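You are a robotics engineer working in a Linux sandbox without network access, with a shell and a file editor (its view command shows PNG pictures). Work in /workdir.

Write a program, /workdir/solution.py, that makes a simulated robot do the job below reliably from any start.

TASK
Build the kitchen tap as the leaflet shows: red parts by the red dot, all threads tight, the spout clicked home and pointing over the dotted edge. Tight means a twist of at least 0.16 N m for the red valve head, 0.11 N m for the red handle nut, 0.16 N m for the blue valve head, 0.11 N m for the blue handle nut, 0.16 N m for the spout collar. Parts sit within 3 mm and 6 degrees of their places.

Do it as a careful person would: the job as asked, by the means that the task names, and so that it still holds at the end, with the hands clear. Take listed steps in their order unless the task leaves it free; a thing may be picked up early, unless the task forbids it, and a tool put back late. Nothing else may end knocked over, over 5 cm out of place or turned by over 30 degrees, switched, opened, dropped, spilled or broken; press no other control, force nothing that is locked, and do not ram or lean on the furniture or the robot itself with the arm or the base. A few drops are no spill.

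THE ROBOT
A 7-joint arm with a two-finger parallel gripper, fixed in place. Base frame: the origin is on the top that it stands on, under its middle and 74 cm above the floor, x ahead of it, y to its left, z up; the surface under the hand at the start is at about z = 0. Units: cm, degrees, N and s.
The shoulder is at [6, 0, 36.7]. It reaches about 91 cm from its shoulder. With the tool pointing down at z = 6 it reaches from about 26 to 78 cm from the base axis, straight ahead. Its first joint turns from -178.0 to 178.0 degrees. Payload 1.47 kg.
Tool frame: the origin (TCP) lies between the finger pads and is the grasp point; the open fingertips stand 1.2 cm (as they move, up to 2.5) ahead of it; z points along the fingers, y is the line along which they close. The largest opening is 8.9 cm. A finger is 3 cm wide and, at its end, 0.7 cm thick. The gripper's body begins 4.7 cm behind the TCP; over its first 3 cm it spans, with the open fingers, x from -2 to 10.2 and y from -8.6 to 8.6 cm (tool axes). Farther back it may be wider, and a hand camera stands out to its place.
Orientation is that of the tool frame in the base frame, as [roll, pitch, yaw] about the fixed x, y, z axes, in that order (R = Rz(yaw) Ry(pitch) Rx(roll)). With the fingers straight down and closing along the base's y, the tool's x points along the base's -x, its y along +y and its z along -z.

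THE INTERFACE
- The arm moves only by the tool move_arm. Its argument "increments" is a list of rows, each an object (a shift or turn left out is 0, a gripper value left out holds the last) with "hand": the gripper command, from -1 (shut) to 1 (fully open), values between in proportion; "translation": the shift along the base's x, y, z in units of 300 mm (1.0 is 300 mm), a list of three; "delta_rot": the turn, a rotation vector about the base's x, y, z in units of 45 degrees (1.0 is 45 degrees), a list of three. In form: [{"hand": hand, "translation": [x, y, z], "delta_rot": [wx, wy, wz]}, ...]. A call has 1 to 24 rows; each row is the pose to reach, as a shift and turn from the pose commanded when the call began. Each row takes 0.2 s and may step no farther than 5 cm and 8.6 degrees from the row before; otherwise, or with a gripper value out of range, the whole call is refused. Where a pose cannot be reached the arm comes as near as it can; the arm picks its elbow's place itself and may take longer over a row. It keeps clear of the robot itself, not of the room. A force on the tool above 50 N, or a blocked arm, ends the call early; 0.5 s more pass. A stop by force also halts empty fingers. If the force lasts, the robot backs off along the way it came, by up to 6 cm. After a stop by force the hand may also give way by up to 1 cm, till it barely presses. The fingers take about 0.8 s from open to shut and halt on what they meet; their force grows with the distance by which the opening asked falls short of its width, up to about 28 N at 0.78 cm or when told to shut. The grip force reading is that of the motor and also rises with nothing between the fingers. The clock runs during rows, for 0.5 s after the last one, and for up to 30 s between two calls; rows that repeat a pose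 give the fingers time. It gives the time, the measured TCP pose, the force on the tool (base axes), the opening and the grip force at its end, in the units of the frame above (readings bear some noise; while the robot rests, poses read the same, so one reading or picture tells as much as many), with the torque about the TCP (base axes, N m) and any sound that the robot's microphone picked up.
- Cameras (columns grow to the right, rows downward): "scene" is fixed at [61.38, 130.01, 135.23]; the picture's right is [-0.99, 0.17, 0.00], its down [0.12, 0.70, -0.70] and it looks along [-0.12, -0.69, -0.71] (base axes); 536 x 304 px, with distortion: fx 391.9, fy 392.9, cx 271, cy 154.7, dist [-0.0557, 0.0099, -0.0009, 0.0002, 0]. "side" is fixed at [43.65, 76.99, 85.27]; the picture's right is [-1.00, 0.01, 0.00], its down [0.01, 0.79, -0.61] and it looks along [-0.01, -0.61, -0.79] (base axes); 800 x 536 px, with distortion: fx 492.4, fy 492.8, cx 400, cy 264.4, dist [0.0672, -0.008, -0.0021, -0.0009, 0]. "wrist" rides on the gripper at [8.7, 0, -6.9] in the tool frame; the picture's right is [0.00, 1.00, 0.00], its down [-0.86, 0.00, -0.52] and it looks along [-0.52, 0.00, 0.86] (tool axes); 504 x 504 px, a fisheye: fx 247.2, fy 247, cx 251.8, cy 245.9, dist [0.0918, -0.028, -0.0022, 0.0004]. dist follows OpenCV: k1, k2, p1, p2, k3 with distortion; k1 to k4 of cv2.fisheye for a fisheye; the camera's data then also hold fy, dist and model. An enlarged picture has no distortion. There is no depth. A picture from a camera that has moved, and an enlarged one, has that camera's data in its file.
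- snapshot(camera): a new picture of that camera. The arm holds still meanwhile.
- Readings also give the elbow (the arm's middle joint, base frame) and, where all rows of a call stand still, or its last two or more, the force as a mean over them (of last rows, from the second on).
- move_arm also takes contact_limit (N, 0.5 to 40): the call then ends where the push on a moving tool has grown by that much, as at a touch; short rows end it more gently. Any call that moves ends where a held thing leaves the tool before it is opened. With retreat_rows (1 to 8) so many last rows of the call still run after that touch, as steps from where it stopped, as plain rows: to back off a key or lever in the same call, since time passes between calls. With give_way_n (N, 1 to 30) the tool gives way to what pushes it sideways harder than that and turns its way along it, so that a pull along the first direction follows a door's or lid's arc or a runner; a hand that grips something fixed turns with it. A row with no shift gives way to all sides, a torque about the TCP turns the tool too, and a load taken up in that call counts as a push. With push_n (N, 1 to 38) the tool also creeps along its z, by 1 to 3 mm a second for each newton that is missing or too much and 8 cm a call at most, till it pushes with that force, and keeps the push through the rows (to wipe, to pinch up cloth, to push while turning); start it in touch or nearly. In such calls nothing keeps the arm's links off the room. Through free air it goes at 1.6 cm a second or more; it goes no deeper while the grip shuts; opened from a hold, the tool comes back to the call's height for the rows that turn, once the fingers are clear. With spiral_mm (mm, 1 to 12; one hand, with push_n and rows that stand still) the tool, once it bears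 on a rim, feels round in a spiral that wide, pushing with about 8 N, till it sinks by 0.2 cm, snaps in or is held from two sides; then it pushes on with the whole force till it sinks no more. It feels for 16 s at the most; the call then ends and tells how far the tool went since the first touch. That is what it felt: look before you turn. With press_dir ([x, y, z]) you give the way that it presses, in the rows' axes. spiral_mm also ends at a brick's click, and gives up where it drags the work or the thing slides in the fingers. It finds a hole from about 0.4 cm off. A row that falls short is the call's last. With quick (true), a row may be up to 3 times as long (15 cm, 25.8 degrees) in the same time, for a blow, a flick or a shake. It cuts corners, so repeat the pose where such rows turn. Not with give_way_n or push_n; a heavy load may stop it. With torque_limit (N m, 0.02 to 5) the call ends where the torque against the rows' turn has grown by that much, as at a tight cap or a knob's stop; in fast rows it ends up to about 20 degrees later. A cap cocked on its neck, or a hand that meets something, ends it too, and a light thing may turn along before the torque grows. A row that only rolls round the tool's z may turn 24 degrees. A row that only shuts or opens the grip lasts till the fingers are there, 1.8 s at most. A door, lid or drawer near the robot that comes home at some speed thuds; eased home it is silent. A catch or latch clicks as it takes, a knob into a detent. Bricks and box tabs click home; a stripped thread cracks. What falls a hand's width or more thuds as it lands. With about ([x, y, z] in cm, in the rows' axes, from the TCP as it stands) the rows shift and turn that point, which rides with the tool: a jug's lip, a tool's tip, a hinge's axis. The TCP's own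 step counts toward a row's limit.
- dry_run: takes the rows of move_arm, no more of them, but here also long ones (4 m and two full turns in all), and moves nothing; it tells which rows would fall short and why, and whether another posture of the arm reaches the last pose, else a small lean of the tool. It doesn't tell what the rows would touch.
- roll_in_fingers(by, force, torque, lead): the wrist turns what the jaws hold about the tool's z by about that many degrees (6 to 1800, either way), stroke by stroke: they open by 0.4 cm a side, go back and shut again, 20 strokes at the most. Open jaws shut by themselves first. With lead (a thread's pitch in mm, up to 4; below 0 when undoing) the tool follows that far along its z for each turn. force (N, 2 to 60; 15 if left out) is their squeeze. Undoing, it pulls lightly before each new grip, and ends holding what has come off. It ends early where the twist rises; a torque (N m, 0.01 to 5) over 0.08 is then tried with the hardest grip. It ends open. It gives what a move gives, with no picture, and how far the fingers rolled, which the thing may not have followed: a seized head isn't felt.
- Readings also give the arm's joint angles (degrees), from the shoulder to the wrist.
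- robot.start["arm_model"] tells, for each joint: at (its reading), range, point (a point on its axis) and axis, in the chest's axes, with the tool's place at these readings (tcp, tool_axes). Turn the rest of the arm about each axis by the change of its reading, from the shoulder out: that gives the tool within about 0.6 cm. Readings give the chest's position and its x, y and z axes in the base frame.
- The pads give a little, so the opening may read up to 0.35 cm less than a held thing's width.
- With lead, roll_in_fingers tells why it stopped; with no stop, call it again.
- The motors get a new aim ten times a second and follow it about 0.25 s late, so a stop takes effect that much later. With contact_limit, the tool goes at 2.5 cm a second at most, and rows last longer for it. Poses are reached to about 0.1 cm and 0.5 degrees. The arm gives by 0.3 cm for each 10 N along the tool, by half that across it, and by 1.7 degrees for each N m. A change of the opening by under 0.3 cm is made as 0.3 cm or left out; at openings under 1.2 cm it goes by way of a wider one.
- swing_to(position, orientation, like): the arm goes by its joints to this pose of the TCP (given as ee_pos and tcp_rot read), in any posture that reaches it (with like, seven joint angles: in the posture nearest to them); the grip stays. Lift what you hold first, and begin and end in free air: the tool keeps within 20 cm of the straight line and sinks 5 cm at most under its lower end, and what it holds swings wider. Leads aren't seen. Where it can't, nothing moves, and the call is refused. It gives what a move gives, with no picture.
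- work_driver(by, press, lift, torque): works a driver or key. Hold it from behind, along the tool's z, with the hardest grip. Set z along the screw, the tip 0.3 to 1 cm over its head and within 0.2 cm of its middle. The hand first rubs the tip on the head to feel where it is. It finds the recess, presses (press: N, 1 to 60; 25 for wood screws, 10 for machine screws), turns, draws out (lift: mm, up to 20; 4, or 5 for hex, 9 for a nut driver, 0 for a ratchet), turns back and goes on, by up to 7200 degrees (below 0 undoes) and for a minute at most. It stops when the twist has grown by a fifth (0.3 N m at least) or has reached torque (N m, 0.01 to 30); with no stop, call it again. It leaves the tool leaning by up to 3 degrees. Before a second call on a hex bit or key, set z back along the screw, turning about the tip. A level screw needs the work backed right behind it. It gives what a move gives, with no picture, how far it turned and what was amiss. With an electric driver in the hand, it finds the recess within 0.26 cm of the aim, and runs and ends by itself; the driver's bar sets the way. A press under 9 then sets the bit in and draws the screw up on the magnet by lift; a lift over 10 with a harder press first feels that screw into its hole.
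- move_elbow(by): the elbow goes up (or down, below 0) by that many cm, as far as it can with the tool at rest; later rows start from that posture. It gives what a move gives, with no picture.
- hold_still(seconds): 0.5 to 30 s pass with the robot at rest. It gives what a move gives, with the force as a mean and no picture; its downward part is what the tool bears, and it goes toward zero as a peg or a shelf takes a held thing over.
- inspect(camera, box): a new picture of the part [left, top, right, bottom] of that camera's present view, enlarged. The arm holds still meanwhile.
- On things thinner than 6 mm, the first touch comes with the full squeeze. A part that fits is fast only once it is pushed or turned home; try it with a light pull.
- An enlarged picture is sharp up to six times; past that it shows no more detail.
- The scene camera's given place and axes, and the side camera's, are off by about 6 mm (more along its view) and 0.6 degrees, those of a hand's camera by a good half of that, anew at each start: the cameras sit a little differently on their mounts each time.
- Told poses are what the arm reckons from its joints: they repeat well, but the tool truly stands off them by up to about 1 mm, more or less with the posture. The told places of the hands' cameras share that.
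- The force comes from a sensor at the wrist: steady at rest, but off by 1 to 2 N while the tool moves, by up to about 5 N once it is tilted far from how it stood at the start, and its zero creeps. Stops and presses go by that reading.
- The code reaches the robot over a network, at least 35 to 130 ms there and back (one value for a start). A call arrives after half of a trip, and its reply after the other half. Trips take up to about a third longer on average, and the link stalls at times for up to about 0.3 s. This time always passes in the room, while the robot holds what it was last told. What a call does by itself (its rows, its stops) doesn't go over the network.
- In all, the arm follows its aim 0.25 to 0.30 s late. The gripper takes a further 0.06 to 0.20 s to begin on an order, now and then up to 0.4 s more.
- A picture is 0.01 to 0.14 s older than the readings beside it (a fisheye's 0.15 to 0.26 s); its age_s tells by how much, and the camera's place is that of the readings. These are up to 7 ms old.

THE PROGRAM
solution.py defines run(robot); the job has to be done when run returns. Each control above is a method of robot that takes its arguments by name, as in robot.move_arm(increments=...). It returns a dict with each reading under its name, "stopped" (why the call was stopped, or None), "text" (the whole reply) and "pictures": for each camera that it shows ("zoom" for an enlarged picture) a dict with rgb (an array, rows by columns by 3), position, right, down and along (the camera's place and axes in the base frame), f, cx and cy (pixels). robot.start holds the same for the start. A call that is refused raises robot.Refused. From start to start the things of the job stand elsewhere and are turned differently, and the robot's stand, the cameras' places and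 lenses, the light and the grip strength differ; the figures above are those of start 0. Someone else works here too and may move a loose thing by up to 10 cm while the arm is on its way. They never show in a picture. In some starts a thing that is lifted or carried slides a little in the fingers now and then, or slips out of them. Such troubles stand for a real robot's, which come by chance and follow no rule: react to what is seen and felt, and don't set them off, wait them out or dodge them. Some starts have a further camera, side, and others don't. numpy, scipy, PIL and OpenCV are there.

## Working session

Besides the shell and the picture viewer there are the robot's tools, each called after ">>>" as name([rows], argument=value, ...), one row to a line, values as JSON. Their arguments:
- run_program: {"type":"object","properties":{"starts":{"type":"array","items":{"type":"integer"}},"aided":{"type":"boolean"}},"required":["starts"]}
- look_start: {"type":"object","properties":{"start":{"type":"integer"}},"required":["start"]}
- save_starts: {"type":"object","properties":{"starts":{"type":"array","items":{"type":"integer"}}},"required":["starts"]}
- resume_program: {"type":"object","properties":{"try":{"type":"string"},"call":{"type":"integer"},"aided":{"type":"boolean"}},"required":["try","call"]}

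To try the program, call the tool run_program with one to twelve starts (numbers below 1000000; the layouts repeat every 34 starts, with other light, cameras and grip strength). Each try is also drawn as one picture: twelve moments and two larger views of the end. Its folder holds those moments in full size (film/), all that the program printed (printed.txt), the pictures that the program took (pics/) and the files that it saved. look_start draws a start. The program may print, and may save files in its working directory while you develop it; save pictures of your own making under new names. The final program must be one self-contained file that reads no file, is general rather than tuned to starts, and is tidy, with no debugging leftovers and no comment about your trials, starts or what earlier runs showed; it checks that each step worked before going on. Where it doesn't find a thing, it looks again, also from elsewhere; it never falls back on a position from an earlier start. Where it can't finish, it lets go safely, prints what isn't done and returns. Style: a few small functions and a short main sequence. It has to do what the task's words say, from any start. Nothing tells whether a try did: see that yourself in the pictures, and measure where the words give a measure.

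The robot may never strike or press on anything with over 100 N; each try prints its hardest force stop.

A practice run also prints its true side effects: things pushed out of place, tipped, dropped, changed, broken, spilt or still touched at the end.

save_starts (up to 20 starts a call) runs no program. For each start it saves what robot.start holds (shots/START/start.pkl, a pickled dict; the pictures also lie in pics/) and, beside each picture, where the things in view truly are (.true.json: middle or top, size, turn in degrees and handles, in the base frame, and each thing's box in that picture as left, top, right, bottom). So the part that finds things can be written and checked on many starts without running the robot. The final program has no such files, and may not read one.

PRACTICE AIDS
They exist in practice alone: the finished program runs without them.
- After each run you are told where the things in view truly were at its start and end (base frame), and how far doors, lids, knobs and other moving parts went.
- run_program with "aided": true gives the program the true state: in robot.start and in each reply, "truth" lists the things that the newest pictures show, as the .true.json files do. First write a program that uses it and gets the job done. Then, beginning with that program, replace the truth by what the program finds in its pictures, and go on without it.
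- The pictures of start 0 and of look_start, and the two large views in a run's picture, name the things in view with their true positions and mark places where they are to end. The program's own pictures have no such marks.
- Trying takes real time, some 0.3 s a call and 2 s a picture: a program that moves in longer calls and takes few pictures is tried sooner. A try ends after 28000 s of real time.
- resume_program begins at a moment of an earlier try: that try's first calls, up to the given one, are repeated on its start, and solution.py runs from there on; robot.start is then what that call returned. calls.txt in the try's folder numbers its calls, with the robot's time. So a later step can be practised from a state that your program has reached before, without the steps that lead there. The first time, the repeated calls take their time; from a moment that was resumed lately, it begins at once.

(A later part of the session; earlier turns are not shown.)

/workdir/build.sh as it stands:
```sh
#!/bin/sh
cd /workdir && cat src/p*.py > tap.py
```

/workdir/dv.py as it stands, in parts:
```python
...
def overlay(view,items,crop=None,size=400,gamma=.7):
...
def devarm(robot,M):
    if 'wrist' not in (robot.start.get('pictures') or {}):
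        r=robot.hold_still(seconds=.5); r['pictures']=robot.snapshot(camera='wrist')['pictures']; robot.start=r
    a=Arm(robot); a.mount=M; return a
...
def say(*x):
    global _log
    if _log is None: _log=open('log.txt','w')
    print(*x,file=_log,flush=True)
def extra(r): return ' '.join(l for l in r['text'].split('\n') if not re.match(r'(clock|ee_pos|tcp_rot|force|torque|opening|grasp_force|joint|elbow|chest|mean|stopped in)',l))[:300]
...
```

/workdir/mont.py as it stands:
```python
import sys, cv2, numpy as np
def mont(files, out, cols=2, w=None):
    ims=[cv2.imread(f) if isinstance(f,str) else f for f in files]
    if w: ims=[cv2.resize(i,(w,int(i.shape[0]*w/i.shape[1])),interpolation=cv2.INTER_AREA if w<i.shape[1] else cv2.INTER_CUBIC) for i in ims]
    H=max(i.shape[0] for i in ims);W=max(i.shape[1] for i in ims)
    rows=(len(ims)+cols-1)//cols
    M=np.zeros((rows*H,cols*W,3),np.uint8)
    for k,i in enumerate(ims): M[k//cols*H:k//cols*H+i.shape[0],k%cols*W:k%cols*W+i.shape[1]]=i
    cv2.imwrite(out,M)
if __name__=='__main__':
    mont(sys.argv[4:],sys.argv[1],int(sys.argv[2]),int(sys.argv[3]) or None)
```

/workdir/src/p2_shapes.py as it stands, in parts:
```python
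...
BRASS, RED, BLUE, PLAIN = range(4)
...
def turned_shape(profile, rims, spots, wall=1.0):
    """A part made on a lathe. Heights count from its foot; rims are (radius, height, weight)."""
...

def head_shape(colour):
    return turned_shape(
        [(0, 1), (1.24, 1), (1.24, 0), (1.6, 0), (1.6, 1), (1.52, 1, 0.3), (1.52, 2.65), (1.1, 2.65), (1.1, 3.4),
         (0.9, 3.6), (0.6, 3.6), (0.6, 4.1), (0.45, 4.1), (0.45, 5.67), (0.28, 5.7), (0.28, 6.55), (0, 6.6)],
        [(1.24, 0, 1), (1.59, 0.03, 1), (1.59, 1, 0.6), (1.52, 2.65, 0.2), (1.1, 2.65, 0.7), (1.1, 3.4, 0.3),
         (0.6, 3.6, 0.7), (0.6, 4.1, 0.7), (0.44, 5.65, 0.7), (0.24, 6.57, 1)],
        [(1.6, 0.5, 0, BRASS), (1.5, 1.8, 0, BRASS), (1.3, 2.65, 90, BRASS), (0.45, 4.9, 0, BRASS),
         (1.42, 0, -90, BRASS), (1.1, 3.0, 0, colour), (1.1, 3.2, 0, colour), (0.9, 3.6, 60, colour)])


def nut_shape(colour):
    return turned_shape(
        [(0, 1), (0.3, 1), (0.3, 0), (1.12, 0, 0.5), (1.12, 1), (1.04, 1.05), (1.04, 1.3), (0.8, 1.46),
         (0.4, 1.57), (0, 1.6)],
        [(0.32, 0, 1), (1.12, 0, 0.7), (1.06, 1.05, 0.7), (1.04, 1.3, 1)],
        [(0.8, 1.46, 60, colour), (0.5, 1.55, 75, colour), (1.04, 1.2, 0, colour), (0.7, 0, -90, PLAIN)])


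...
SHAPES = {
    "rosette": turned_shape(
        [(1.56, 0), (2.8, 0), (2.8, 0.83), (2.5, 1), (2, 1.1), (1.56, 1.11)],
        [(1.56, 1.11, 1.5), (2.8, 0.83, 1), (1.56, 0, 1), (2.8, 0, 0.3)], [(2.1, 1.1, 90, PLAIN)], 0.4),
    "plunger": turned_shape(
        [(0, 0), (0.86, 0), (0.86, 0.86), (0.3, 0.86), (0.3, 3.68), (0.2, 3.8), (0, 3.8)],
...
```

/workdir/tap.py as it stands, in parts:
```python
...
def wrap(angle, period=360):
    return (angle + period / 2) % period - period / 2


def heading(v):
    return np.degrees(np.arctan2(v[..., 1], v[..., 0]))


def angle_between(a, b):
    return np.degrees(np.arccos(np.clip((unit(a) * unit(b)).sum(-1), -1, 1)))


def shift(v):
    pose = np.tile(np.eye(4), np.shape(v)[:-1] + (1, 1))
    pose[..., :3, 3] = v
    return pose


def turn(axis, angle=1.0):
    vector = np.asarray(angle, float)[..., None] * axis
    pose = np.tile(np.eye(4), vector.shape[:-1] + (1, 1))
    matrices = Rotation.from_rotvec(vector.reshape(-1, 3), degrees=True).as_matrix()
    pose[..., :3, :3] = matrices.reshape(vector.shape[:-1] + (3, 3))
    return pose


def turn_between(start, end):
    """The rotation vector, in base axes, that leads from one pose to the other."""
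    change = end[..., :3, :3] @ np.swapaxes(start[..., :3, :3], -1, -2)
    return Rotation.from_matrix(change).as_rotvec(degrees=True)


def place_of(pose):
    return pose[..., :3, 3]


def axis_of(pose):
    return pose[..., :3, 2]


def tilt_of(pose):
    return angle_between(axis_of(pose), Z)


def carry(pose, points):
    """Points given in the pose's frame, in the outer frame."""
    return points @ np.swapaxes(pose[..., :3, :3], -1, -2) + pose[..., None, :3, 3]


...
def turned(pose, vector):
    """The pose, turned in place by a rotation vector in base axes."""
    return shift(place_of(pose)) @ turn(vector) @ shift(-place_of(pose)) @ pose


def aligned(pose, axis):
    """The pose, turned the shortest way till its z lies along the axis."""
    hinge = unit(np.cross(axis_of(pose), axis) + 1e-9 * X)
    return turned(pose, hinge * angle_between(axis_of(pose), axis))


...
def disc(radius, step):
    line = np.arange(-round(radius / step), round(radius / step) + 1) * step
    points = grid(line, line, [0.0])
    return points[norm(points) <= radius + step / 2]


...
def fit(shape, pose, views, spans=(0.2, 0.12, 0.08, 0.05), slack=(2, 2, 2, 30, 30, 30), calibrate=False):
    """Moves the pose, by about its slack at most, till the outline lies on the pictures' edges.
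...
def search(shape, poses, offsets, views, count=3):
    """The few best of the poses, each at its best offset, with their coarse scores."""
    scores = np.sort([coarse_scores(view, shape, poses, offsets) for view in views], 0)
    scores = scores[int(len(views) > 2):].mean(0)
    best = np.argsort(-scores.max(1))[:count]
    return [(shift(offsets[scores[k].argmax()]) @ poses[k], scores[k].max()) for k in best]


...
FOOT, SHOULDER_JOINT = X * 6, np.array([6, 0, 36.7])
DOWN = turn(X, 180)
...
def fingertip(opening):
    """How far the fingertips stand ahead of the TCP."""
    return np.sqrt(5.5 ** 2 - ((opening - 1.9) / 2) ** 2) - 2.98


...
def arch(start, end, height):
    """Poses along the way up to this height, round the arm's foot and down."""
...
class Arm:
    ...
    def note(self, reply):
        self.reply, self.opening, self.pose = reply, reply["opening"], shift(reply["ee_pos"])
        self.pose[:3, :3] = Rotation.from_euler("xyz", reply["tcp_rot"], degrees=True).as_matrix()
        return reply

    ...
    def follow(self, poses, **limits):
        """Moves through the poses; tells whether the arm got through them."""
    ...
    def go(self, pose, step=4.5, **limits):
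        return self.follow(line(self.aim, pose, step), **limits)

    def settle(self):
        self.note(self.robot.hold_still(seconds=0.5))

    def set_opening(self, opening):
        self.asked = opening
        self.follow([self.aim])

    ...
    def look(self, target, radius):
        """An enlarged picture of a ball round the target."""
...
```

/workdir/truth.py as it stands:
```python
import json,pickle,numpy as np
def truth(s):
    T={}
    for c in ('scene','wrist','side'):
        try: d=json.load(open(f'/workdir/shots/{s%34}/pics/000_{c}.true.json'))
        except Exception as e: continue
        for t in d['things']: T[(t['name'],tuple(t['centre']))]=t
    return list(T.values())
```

View /workdir/pics/m.png

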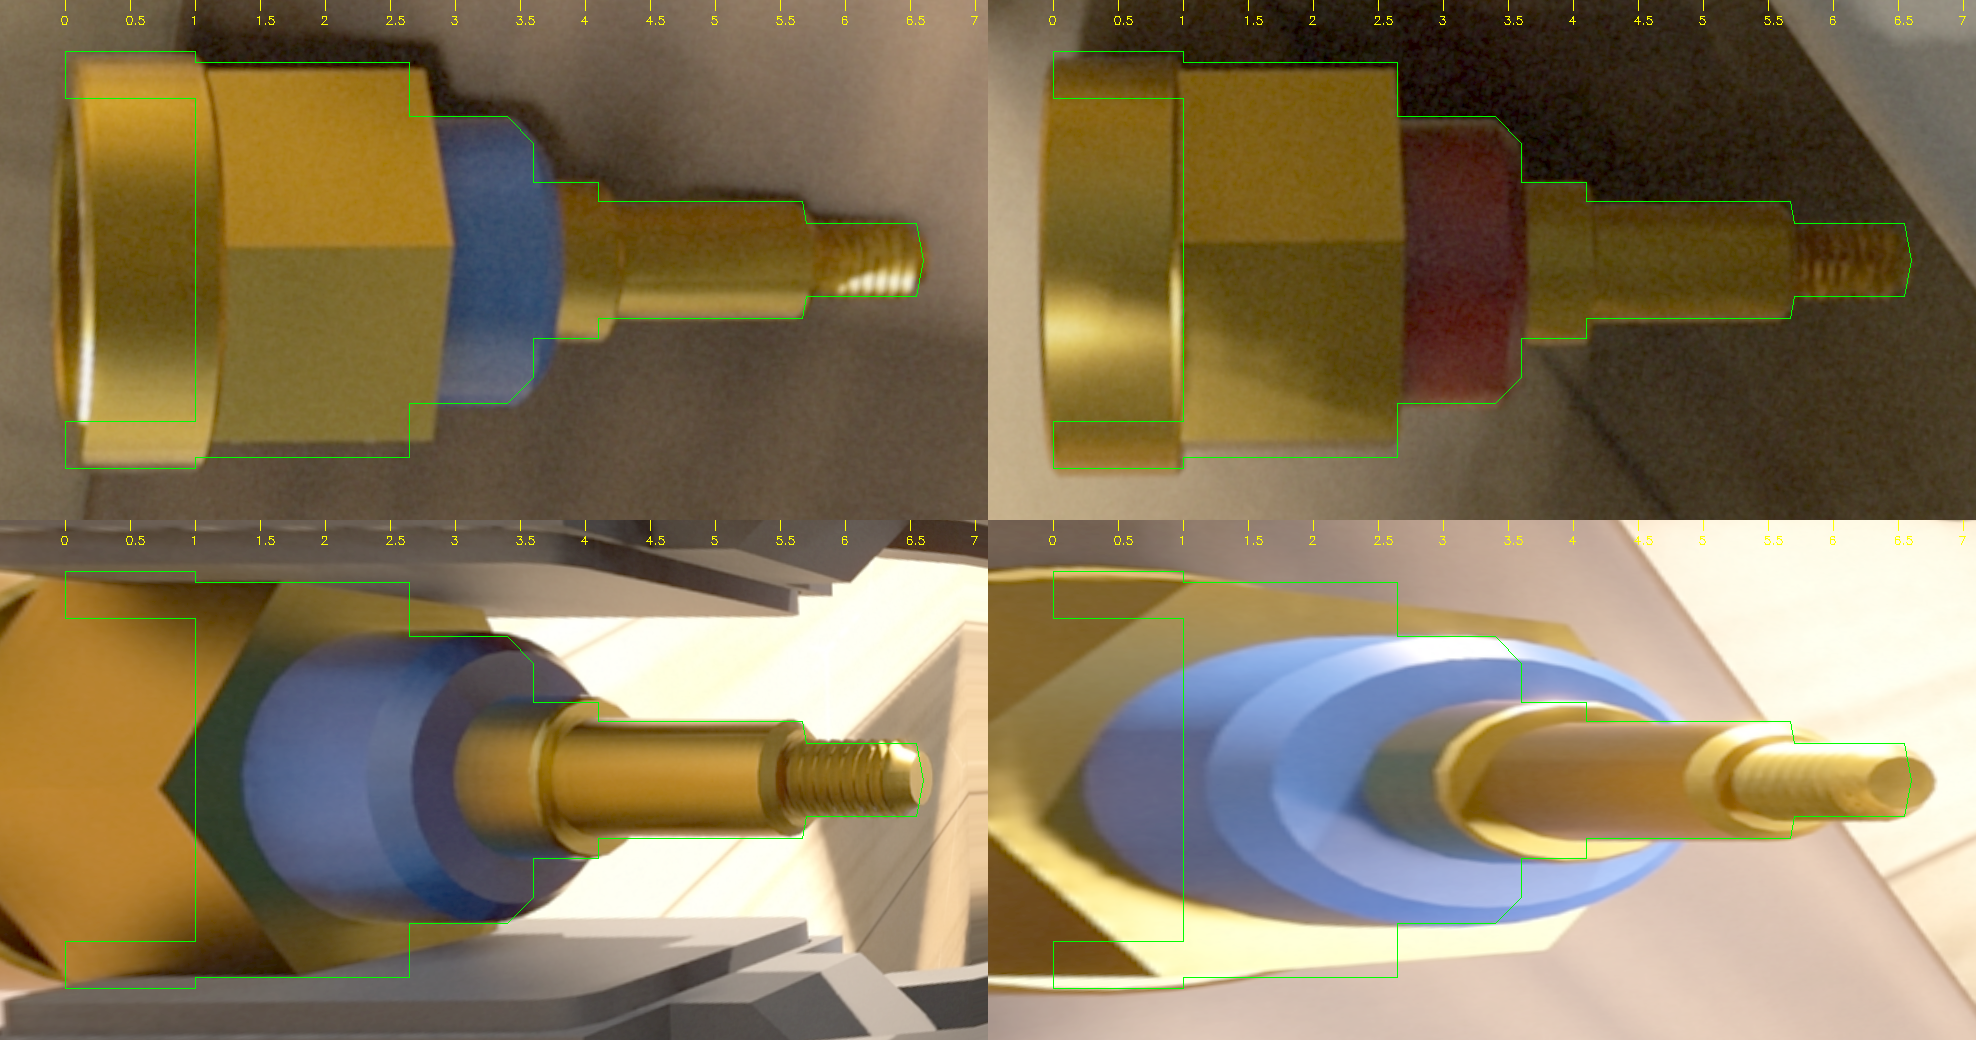

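```bash
cd /workdir && python3 - <<'E'
p='/workdir/src/p2_shapes.py'; s=open(p).read()
a=s.index('def head_shape'); b=s.index('def nut_shape')
s=s[:a]+'''def head_shape(colour):
    return turned_shape(
        [(0, 1), (1.24, 1), (1.24, 0), (1.6, 0), (1.6, 1), (1.45, 1, 0), (1.45, 2.7), (1.1, 2.7), (1.1, 3.4),
         (0.94, 3.6), (0.6, 3.6), (0.6, 4.1), (0.45, 4.1), (0.45, 5.7), (0.29, 5.7), (0.29, 6.52), (0.2, 6.6), (0, 6.6)],
        [(1.25, 0, 1), (1.59, 0.02, 1), (1.59, 0.99, 0.5), (1.1, 2.7, 0.7), (1.1, 3.4, 0.5), (0.94, 3.6, 0.5),
         (0.6, 3.6, 0.7), (0.59, 4.06, 0.5), (0.44, 5.66, 0.7), (0.21, 6.6, 1)],
        [(1.6, 0.5, 0, BRASS), (1.45, 1.8, 0, BRASS), (1.3, 2.7, 90, BRASS), (0.45, 4.9, 0, BRASS),
         (1.42, 0, -90, BRASS), (1.1, 3.0, 0, colour), (1.1, 3.2, 0, colour), (0.8, 3.6, 90, colour)])


'''+s[b:]
open(p,'w').write(s)
E
./build.sh
cat > solution.py <<'E'
import sys,os,time,pickle,re
sys.path.insert(0,'/workdir')
from dv import *
def run(robot):
    s=4;T,M=pickle.load(open('/workdir/taps.pkl','rb'))[s]
    a=devarm(robot,M); keep=[]
    def st(tag):
        r=a.reply; say(' ',tag,r['clock'],place_of(a.pose),'F',r['force'],'T',r['torque'],'open',r['opening'],r['grasp_force'],'q3,7',r['joint angles'][2::4],'|',str(r['stopped'])[:50],'|',extra(r))
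    def tool(p,tw=0,tilt=0):
        b=heading(np.array(p)-FOOT); return shift(p)@turn(Z,b)@turn(Y,tilt)@turn(Z,tw)@DOWN
    def travel(g,h=26):
        a.follow(arch(a.aim,g,h))
        if abs(a.reply['joint angles'][2])>25: a.note(robot.move_elbow(by=30))
        a.settle()
    def screw(c,z,w,torque,lead):
        a.set_opening(w+1.2); g=shift(c+Z*(z+fingertip(w))-place_of(a.aim))@aligned(a.aim,-Z); a.go(shift(Z*2)@g,2); a.go(g,.5,contact_limit=4); st('at screw')
        for k in range(4):
            a.note(robot.roll_in_fingers(by=1080,force=15,torque=torque,lead=lead)); a.aim=a.pose; a.asked=a.opening; st('roll')
            if a.reply['stopped']: break
        a.go(a.aim@shift(-Z*7),2); a.settle(); keep.append(overlay(a.look(c+Z*(z+1),4),[]))
    def do(name,P,w,tipz,u,entry,seat,tw=0,tw2=0,tilt=0,grip=0):
        sh=SHAPES[name]; say(name)
        a.set_opening(w+1.6)
        def grasp(P):
            g=tool(place_of(P),tw,tilt); g[2,3]=P[2,3]-sh.height/2+tipz; return g@shift([1.0*(tilt>0),0,-fingertip(w)])
        g=grasp(P); vs=[]
        travel(tool(place_of(g)+[3*(tilt>0),0,9],tw+70,tilt*1.3)); vs.append(a.look(place_of(P),4))
        travel(g@shift(-Z*7),0); vs.append(a.look(place_of(P),4))
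        P2,sc=fit(sh,P,vs,(.2,.1,.06,.04)); say('  fit',place_of(P2)-place_of(P),tilt_of(P2),sc); P=aligned(P2,Z); g=grasp(P)
        a.go(g@shift(-Z*1.5),3); a.go(g,.5,contact_limit=4); st('down')
        a.set_opening(grip); st('shut'); held=np.linalg.inv(a.pose)@P; held[1,3]=0
        a.go(shift(Z*5)@a.aim,2); a.settle()
        def inhand():
            v=a.look(place_of(a.pose@held),4.5); P2,sc=fit(sh,a.pose@held,[v],(.3,.2,.1,.06,.04),(.3,.3,.3,3,3,3)); h2=np.linalg.inv(a.pose)@P2
            say('  held',place_of(held),place_of(h2),angle_between(axis_of(held),axis_of(h2)),sc); keep.append(overlay(v,[(sh,P2)]))
        inhand()
        c=carry(T,np.array([[u,0,0]]))[0]
        def at(z):
            g=tool(c+Z*z,tw2); g=turned(g,turn_between(g@held,aligned(g@held,Z)))
            if name=='handle': g=turned(g,-Z*wrap(heading((g@held)[:3,0])-heading(T[:3,0]),90))
            return shift(c+Z*(z+sh.height/2)-place_of(g@held))@g
        foot=lambda: place_of(a.pose@held)-c-Z*sh.height/2
        a.aim=a.pose
        travel(at(entry+1.5)); inhand()
        e=foot()*[1,1,0]; a.go(shift(-e)@at(entry+.4),.5); a.settle(); e=e+foot()*[1,1,0]
        a.go(shift(-e)@at(seat-.5),.3,contact_limit=4); st('put'); say('  foot',foot()); z=foot()[2]
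        a.set_opening(w+1.2); a.go(a.aim@shift(-Z*7),2); a.settle()
        v=a.look(c+Z*(seat+1),4); P2,sc=max([fit(sh,shift(c+Z*(zz+sh.height/2))@turn(Z,heading(T[:3,0])),[v],(.2,.1,.06,.04),(.05,.05,1,3,3,30)) for zz in np.linspace(seat,z,4)],key=lambda r:r[1]); say('  seen',place_of(P2)-c-Z*sh.height/2,tilt_of(P2),sc); keep.append(overlay(v,[(sh,P2)]))
        mont(keep,'keep.png',6,300); return c,P2[2,3]-sh.height/2
    U=lambda *p: shift(p)
    cb=carry(T,np.array([[-9,0,0]]))[0]
    screw(cb,8.1+1.3,3.0,.2,2)
    do('shroud',U(36.9,-4.1,3.95),4.1,2.3,-9,14.2,5.85)
    do('handle',U(25,-1.2,2.0),4.3,.3,-9,14.2,11.4,tw=48)
    c,z=do('blue nut',U(17.3,-8.2,2.0),2.26,.35,-9,14.3,13,tilt=20)
    screw(cb,z+.2,2.26,.14,1)
    do('rosette',U(7,65.8,.56),5.6,.1,0,8.2,4.75)
    do('gasket',U(17,42.2,2.15),3,-.35,0,8.2,7.15,tw=15)
    c,z=do('collar',U(17.6,-16.6,2.14),3.6,.15,0,8.2,7.4,tw=60)
    screw(c,z+.2,3.6,.2,2)
    # spout
    sh=SHAPES['spout']; P=shift([33.6,-19,14.6])@turn(Z,180); vs=[]
    for p,tw,tilt in (([30,-8,32],60,0),([30,-28,32],-60,0),([38,-18,34],0,10)):
        travel(tool(p,tw,tilt),34); vs.append(a.look(carry(P,np.array([[4,0,-2.]]))[0],11))
    (P,_),=search(sh,P@turn(Z,np.arange(-12,13,3.)),disc(2,.15),vs,1)
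    P,sc=fit(sh,P,vs,(.5,.3,.2,.1,.06)); say('spout',place_of(P),axis_of(P),heading(P[:3,0]),sc); keep+=[overlay(v,[(sh,P)]) for v in vs]
    g=P@shift(Z*(fingertip(1.66)-.5))@turn(Z,180)@DOWN
    a.set_opening(3.5); travel(g@shift(-Z*9),34); a.go(g@shift(-Z*3),3); a.go(g,.5,contact_limit=4); st('down'); a.set_opening(0); st('shut'); held=np.linalg.inv(a.pose)@P
    a.go(a.aim@shift(-Z*6),.5,contact_limit=15); a.settle(); st('out')
    v=a.look(carry(a.pose@held,np.array([[0,0,-8.]]))[0],8); keep.append(overlay(v,[(sh,a.pose@held)])); pickle.dump((v,a.pose@held),open('foot.pkl','wb'))
    at=lambda z: T@shift(Z*z)@turn(Z,90)@np.linalg.inv(held)
    travel(at(26),32); v=a.look(c+Z*11,4); keep.append(overlay(v,[(sh,a.pose@held),('sockets',T)])); pickle.dump((v,a.pose@held),open('foot2.pkl','wb'))
    a.go(at(17),.3,contact_limit=4); st('touch'); say(place_of(a.pose@held)-c)
    for f in (8,14,20,26,32):
        a.follow([a.aim]*5,push_n=f); a.aim=a.pose; st(f'push {f}'); say(place_of(a.pose@held)-c)
        if 'click' in a.reply['text']: break
    v=a.look(c+Z*10,4); keep.append(overlay(v,[]))
    a.go(a.aim@shift(-Z*1.2),.2,contact_limit=f+4); st('pull')
    a.set_opening(3.5); a.go(a.aim@shift(-Z*9),2)
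    mont(keep,'keep.png',6,300)
E
```

```text
(no output)
```

>>> resume_program(try="runs/011_start4", call=107)

```text
start 4: the program ran to its end; ended at 879 s after 226 calls; force stops 0; side effects: none; picture: runs/012_start4/film.png
truly, at the start (base frame, cm): chrome rosette middle [16.2, 34.9, 1.3], turned -168.0 degrees; fibre gasket middle [17.0, 57.2, 2.2], turned -90.0 degrees; chrome rosette middle [7.0, 42.8, 0.6], turned 44.0 degrees; fibre gasket middle [17.0, 49.7, 2.2], turned -90.0 degrees; chrome rosette middle [7.0, 65.8, 0.6], turned -179.0 degrees; fibre gasket middle [17.0, 42.2, 2.2], turned -90.0 degrees; valve plunger middle [22.9, 50.9, 3.1], turned -118.0 degrees; chrome shroud middle [36.9, -4.1, 4.0], turned -89.0 degrees; cross handle middle [25.0, -1.2, 2.0], turned -90.0 degrees; valve plunger middle [25.0, 46.5, 3.1], turned -90.0 degrees; chrome shroud middle [37.4, -12.1, 4.0], turned -120.0 degrees; cross handle middle [25.0, -10.2, 2.0], turned -90.0 degrees; red valve head middle [32.7, 55.6, 2.3], turned -132.0 degrees; red handle nut middle [23.4, -26.3, 0.8], turned -46.0 degrees; blue valve head middle [25.0, 40.5, 4.5], turned -90.0 degrees; blue handle nut middle [17.3, -8.2, 2.0], turned -90.0 degrees
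truly, at the end (base frame, cm): chrome rosette middle [16.2, 34.9, 1.3], turned -168.0 degrees; fibre gasket middle [17.0, 57.2, 2.2], turned -90.0 degrees; chrome rosette middle [32.0, 11.0, 5.3], turned -23.0 degrees; fibre gasket middle [32.1, 11.0, 7.3], turned -161.0 degrees; chrome rosette middle [7.0, 65.8, 0.6], turned -179.0 degrees; fibre gasket middle [17.0, 42.2, 2.2], turned -90.0 degrees; valve plunger middle [22.9, 50.9, 3.1], turned -118.0 degrees; chrome shroud middle [32.1, 11.0, 8.6], turned -32.0 degrees; cross handle middle [32.1, 11.0, 12.3], turned -91.0 degrees; chrome shroud middle [37.3, -12.2, 4.0], turned -120.0 degrees; cross handle middle [25.0, -10.2, 2.0], turned -90.0 degrees; red valve head middle [32.7, 55.6, 2.3], turned -132.0 degrees; red handle nut middle [23.4, -26.3, 0.8], turned -46.0 degrees; blue valve head middle [32.1, 11.0, 10.7], turned 48.0 degrees; blue handle nut middle [17.8, -8.2, 2.0], turned -87.0 degrees; spout collar middle [17.4, -16.7, 2.2], turned -90.0 degrees
```

```bash
cd /workdir && ls runs/012_start4 && cat runs/012_start4/log.txt | cut -c1-260 | head -150
```

```text
calls.txt
film
film.png
foot.pkl
foot2.pkl
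keep.png
log.txt
pics
printed.txt
solution.py
  at screw 179.0 [32.17 10.92 11.93] F [0.0, -0.1, 0.1] T [0.02, -0.01, -0.02] open 4.2 0.2 q3,7 [-20.1, 5.2] | None | 
  roll 238.6 [32.01 10.97 11.43] F [-0.2, 0.0, -0.2] T [-0.01, -0.02, -0.01] open 4.28 0.0 q3,7 [19.2, 148.3] | None | fingers rolled: 871.0 strokes: 7
  roll 282.6 [32.03 10.94 11.21] F [-0.1, -0.1, -0.2] T [0.01, -0.02, -0.02] open 4.2 0.1 q3,7 [7.7, 2.8] | the twist at the wrist rose to the torque asked fo | fingers rolled: 373.0 strokes: 5 stopped: the twist at the wrist rose to the torque asked for
shroud
  fit [-0.03 -0.01 -0.04] 0.15795701361582198 0.6830146174113199
  down 299.7 [36.85 -4.11  5.92] F [-0.2, 0.0, -0.1] T [0.0, -0.02, -0.02] open 5.68 0.0 q3,7 [-7.8, -13.8] | None | 
  shut 301.5 [36.82 -4.11  5.91] F [-0.2, -0.1, 0.0] T [0.02, -0.01, -0.02] open 4.03 28.0 q3,7 [-7.7, -13.8] | None | 
  held [0.06 0.   2.  ] [ 0.18 -0.    1.91] 0.3720483066148285 0.7996052757557194
  held [0.06 0.   2.  ] [0.16 0.02 1.92] 0.35086090870486053 0.7543673326487886
  put 315.9 [32.22 11.06 14.62] F [-0.1, 0.1, -0.9] T [-0.01, 0.0, -0.02] open 4.0 25.9 q3,7 [-5.2, 2.6] | stopped in row 18: the force on the tool changed b | 
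  foot [0.09 0.11 9.87]
  seen [0.15 0.05 7.85] 1.348659054677391 0.3518471024441269
handle
  fit [ 0.    0.02 -0.05] 1.2412180067033847 0.6230166477169186
  down 339.6 [24.96 -1.27  3.82] F [0.0, 0.4, -0.3] T [-0.05, -0.01, -0.02] open 5.88 0.1 q3,7 [-121.6, 20.7] | None | 
  shut 341.4 [24.96 -1.27  3.83] F [0.1, 0.1, 0.0] T [-0.03, 0.01, -0.02] open 4.48 27.5 q3,7 [-121.5, 20.7] | None | 
  held [0.1  0.   1.88] [0.15 0.04 1.8 ] 0.5811085366748525 0.5668974730338627
  held [0.1  0.   1.88] [0.13 0.03 1.83] 0.46617219856655173 0.6250569308995609
  put 354.6 [32.15 10.96 16.92] F [-0.5, 0.1, 0.7] T [-0.04, 0.01, -0.02] open 4.48 27.7 q3,7 [-6.1, -19.6] | stopped in row 3: the force on the tool changed by | 
  foot [ 0.02  0.07 14.24]
  seen [ 0.04  0.01 14.  ] 5.149103809452933 0.4771715133312671
blue nut
  fit [0.01 0.02 0.05] 1.5602219249515263 0.4680723191071371
  down 374.8 [18.88 -9.31  3.99] F [-0.4, 0.2, 2.6] T [-0.06, 0.02, -0.02] open 3.81 0.2 q3,7 [-26.0, -19.8] | stopped in row 4: the force on the tool changed by | 
  shut 376.2 [18.89 -9.39  4.11] F [-0.8, -2.0, 7.3] T [0.04, 0.11, 0.0] open 2.16 28.3 q3,7 [-26.9, -19.2] | None | 
  held [-1.17  0.    2.62] [-1.14 -0.04  2.61] 0.5551102913862045 0.5637194126253682
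  held [-1.17  0.    2.62] [-1.26 -0.    2.74] 5.548447846803893 0.038307727890346345
  put 428.6 [34.27 12.03 15.43] F [0.6, 0.3, 0.4] T [-0.06, 0.02, -0.02] open 0.0 22.8 q3,7 [7.4, 0.5] | stopped in row 2: the force on the tool changed by | 
  foot [ 0.24  0.3  12.57]
  seen [-0.01 -0.01 12.54] 3.073926320291442 0.06310166246435032
  at screw 437.3 [32.15 10.93 15.6 ] F [0.3, -0.2, 0.7] T [-0.04, -0.02, -0.03] open 3.53 0.6 q3,7 [7.6, -2.2] | stopped in row 5: the force on the tool changed by | 
  roll 499.3 [32.08 11.08 15.92] F [-0.3, 0.2, 0.6] T [-0.04, -0.01, -0.02] open 1.29 0.0 q3,7 [42.8, 163.0] | None | fingers rolled: 1080.0 strokes: 7
  roll 568.6 [31.98 10.92 15.92] F [0.1, 0.0, 0.4] T [-0.03, 0.01, -0.02] open 1.29 0.4 q3,7 [42.2, 163.0] | None | fingers rolled: 1080.0 strokes: 7
  roll 637.5 [32.03 10.96 15.92] F [0.0, 0.3, 0.5] T [-0.02, 0.04, -0.03] open 1.29 0.0 q3,7 [40.8, 163.3] | None | fingers rolled: 1080.0 strokes: 7
  roll 707.0 [32.07 10.93 15.92] F [0.3, 0.3, 0.0] T [-0.05, 0.06, -0.03] open 1.29 0.2 q3,7 [41.6, 163.1] | None | fingers rolled: 1080.0 strokes: 7
rosette
  fit [ 0.87 -0.03  0.29] 12.94430583564873 0.5656644492255489
  down 720.8 [34.73 19.68 25.97] F [0.3, 0.3, -0.2] T [-0.05, 0.06, -0.02] open 7.2 0.0 q3,7 [54.8, 175.6] | None | out of reach, approached as far as the arm can: row 1 (row 1: the arm would meet the robot's body; short by 0.4 cm and 1.0 degrees)
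  shut 722.5 [34.73 19.68 25.96] F [0.2, 0.3, -0.2] T [-0.05, 0.04, -0.02] open 0.0 20.8 q3,7 [54.8, 175.6] | None | 
  held [14.33  0.   25.32] [14.38  0.08 25.18] 3.5056502603839426 0.04073002416909487
  held [14.33  0.   25.32] [14.38  0.1  25.16] 1.344666012082492 0.04198358969446855
  put 731.9 [34.73 19.68 25.96] F [0.3, 0.3, -0.3] T [-0.06, 0.05, -0.02] open 0.0 21.1 q3,7 [54.8, 175.6] | None | out of reach, approached as far as the arm can: row 3 (row 3: the arm would meet the robot's body; short by 0.2 cm and 4.0 degrees)
  foot [-11.61  -3.86   0.21]
  seen [0.15 0.05 4.81] 0.8955569902899793 0.3606485298070471
gasket
  fit [ 0.01  0.4  -0.4 ] 2.3472009763349093 0.6833119260772764
  down 745.7 [34.73 19.68 25.95] F [0.2, 0.2, -0.2] T [-0.05, 0.05, -0.02] open 4.59 0.1 q3,7 [54.8, 175.5] | None | out of reach, approached as far as the arm can: row 1 (row 1: the arm would meet the robot's body; short by 0.5 cm and 1.0 degrees)
  shut 747.3 [34.73 19.68 25.95] F [0.2, 0.2, -0.2] T [-0.05, 0.04, -0.02] open 0.0 22.4 q3,7 [54.8, 175.5] | None | 
  held [11.25  0.   24.34] [11.36 -0.04 24.49] 0.28818153128844504 0.021563969175446857
  held [11.25  0.   24.34] [11.36 -0.01 24.55] 0.5903675313381899 0.02092941633057468
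  put 757.8 [34.73 19.68 25.95] F [0.2, 0.2, -0.2] T [-0.04, 0.04, -0.02] open 0.0 22.8 q3,7 [54.8, 175.5] | None | out of reach, approached as far as the arm can: row 3 (row 3: the arm would meet the robot's body; short by 0.2 cm and 4.0 degrees)
  foot [-8.61 -3.09  1.56]
  seen [0.14 0.05 5.89] 3.6922996571875686 0.19899733721976418
collar
  fit [-0.17  0.16  0.1 ] 1.6974909161574538 0.5700656551424907
  down 773.7 [25.95  1.2  15.48] F [0.1, 0.3, -0.1] T [-0.05, 0.05, -0.03] open 5.15 0.1 q3,7 [22.5, 69.1] | None | out of reach, approached as far as the arm can: row 1 (row 1: the arm would meet the robot's body; short by 0.4 cm and 2.0 degrees)
  shut 775.2 [25.96  1.21 15.48] F [0.2, 0.3, -0.1] T [-0.05, 0.06, -0.03] open 0.0 22.8 q3,7 [22.4, 68.8] | None | 
  held [15.61  0.   13.36] [15.62 -0.12 13.42] 2.2303239988641956 0.058922794635374115
  held [15.61  0.   13.36] [15.48 -0.06 13.39] 0.9131339470277196 0.053608825945157604
  put 790.0 [19.72 10.62 21.12] F [0.2, 0.2, 0.1] T [-0.03, 0.06, -0.02] open 0.0 22.8 q3,7 [8.2, -4.4] | None | 
  foot [ 0.01 -0.02  6.82]
  seen [0.09 0.03 6.64] 1.2912899683885277 0.16195556482189286
  at screw 800.2 [32.28 19.97  9.29] F [0.3, 0.1, -0.2] T [-0.01, 0.06, -0.02] open 4.76 0.2 q3,7 [10.9, 4.2] | None | 
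  roll 813.6 [32.36 19.96  9.61] F [0.1, 0.2, -0.1] T [-0.03, 0.04, -0.03] open 3.67 0.1 q3,7 [8.4, 26.5] | the twist at the wrist rose to the torque asked fo | fingers rolled: 22.0 strokes: 2 stopped: the twist at the wrist rose to the torque asked for
spout [ 33.34 -18.74  14.67] [-0.03 -0.03  1.  ] -176.4238118117243 0.37147772102692406
  down 846.2 [ 33.25 -18.78  16.72] F [0.0, 0.2, 0.1] T [-0.04, 0.03, -0.04] open 3.36 0.0 q3,7 [-18.2, -38.9] | None | 
  shut 847.5 [ 33.27 -18.74  16.72] F [0.3, 0.4, 0.2] T [-0.04, 0.04, -0.03] open 1.76 28.0 q3,7 [-18.2, -38.9] | None | 
  out 851.8 [ 33.08 -18.87  22.69] F [0.1, 0.1, -1.4] T [-0.02, -0.02, -0.02] open 1.76 27.8 q3,7 [-16.7, -36.1] | None | 
  touch 864.6 [32.25 20.03 21.51] F [0.0, -0.1, 0.1] T [-0.08, -0.01, -0.03] open 1.76 28.0 q3,7 [26.7, 28.6] | stopped in row 4: the force on the tool changed by | 
[ 0.01  0.02 19.46]
  push 8 866.2 [32.34 20.1  21.49] F [-0.8, -1.0, 6.6] T [-0.23, 0.12, -0.02] open 1.76 28.0 q3,7 [26.8, 28.9] | None | 
[ 0.1   0.08 19.44]
  push 14 868.0 [32.46 20.13 21.44] F [-1.0, -1.2, 12.2] T [-0.26, 0.17, -0.02] open 1.76 28.1 q3,7 [26.9, 28.9] | None | 
[ 0.23  0.11 19.39]
  push 20 869.7 [32.32 19.91 21.08] F [-6.3, -8.2, 18.4] T [-0.09, 0.19, 0.02] open 1.76 27.4 q3,7 [26.6, 28.3] | None | heard: snap
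[ 0.08 -0.1  19.03]
  push 26 871.3 [32.46 19.93 20.3 ] F [-1.0, -9.7, 17.9] T [-0.21, 0.14, 0.01] open 1.76 28.0 q3,7 [27.1, 29.1] | None | 
[ 0.23 -0.09 18.25]
  push 32 873.1 [32.58 19.92 19.23] F [-1.2, -9.6, 21.2] T [-0.23, 0.19, 0.02] open 1.76 28.2 q3,7 [27.6, 29.6] | None | 
[ 0.35 -0.09 17.18]
  pull 875.1 [32.4  19.93 19.28] F [8.8, -1.4, -8.8] T [-0.07, -0.3, -0.02] open 1.76 28.2 q3,7 [27.7, 29.7] | None | 
```

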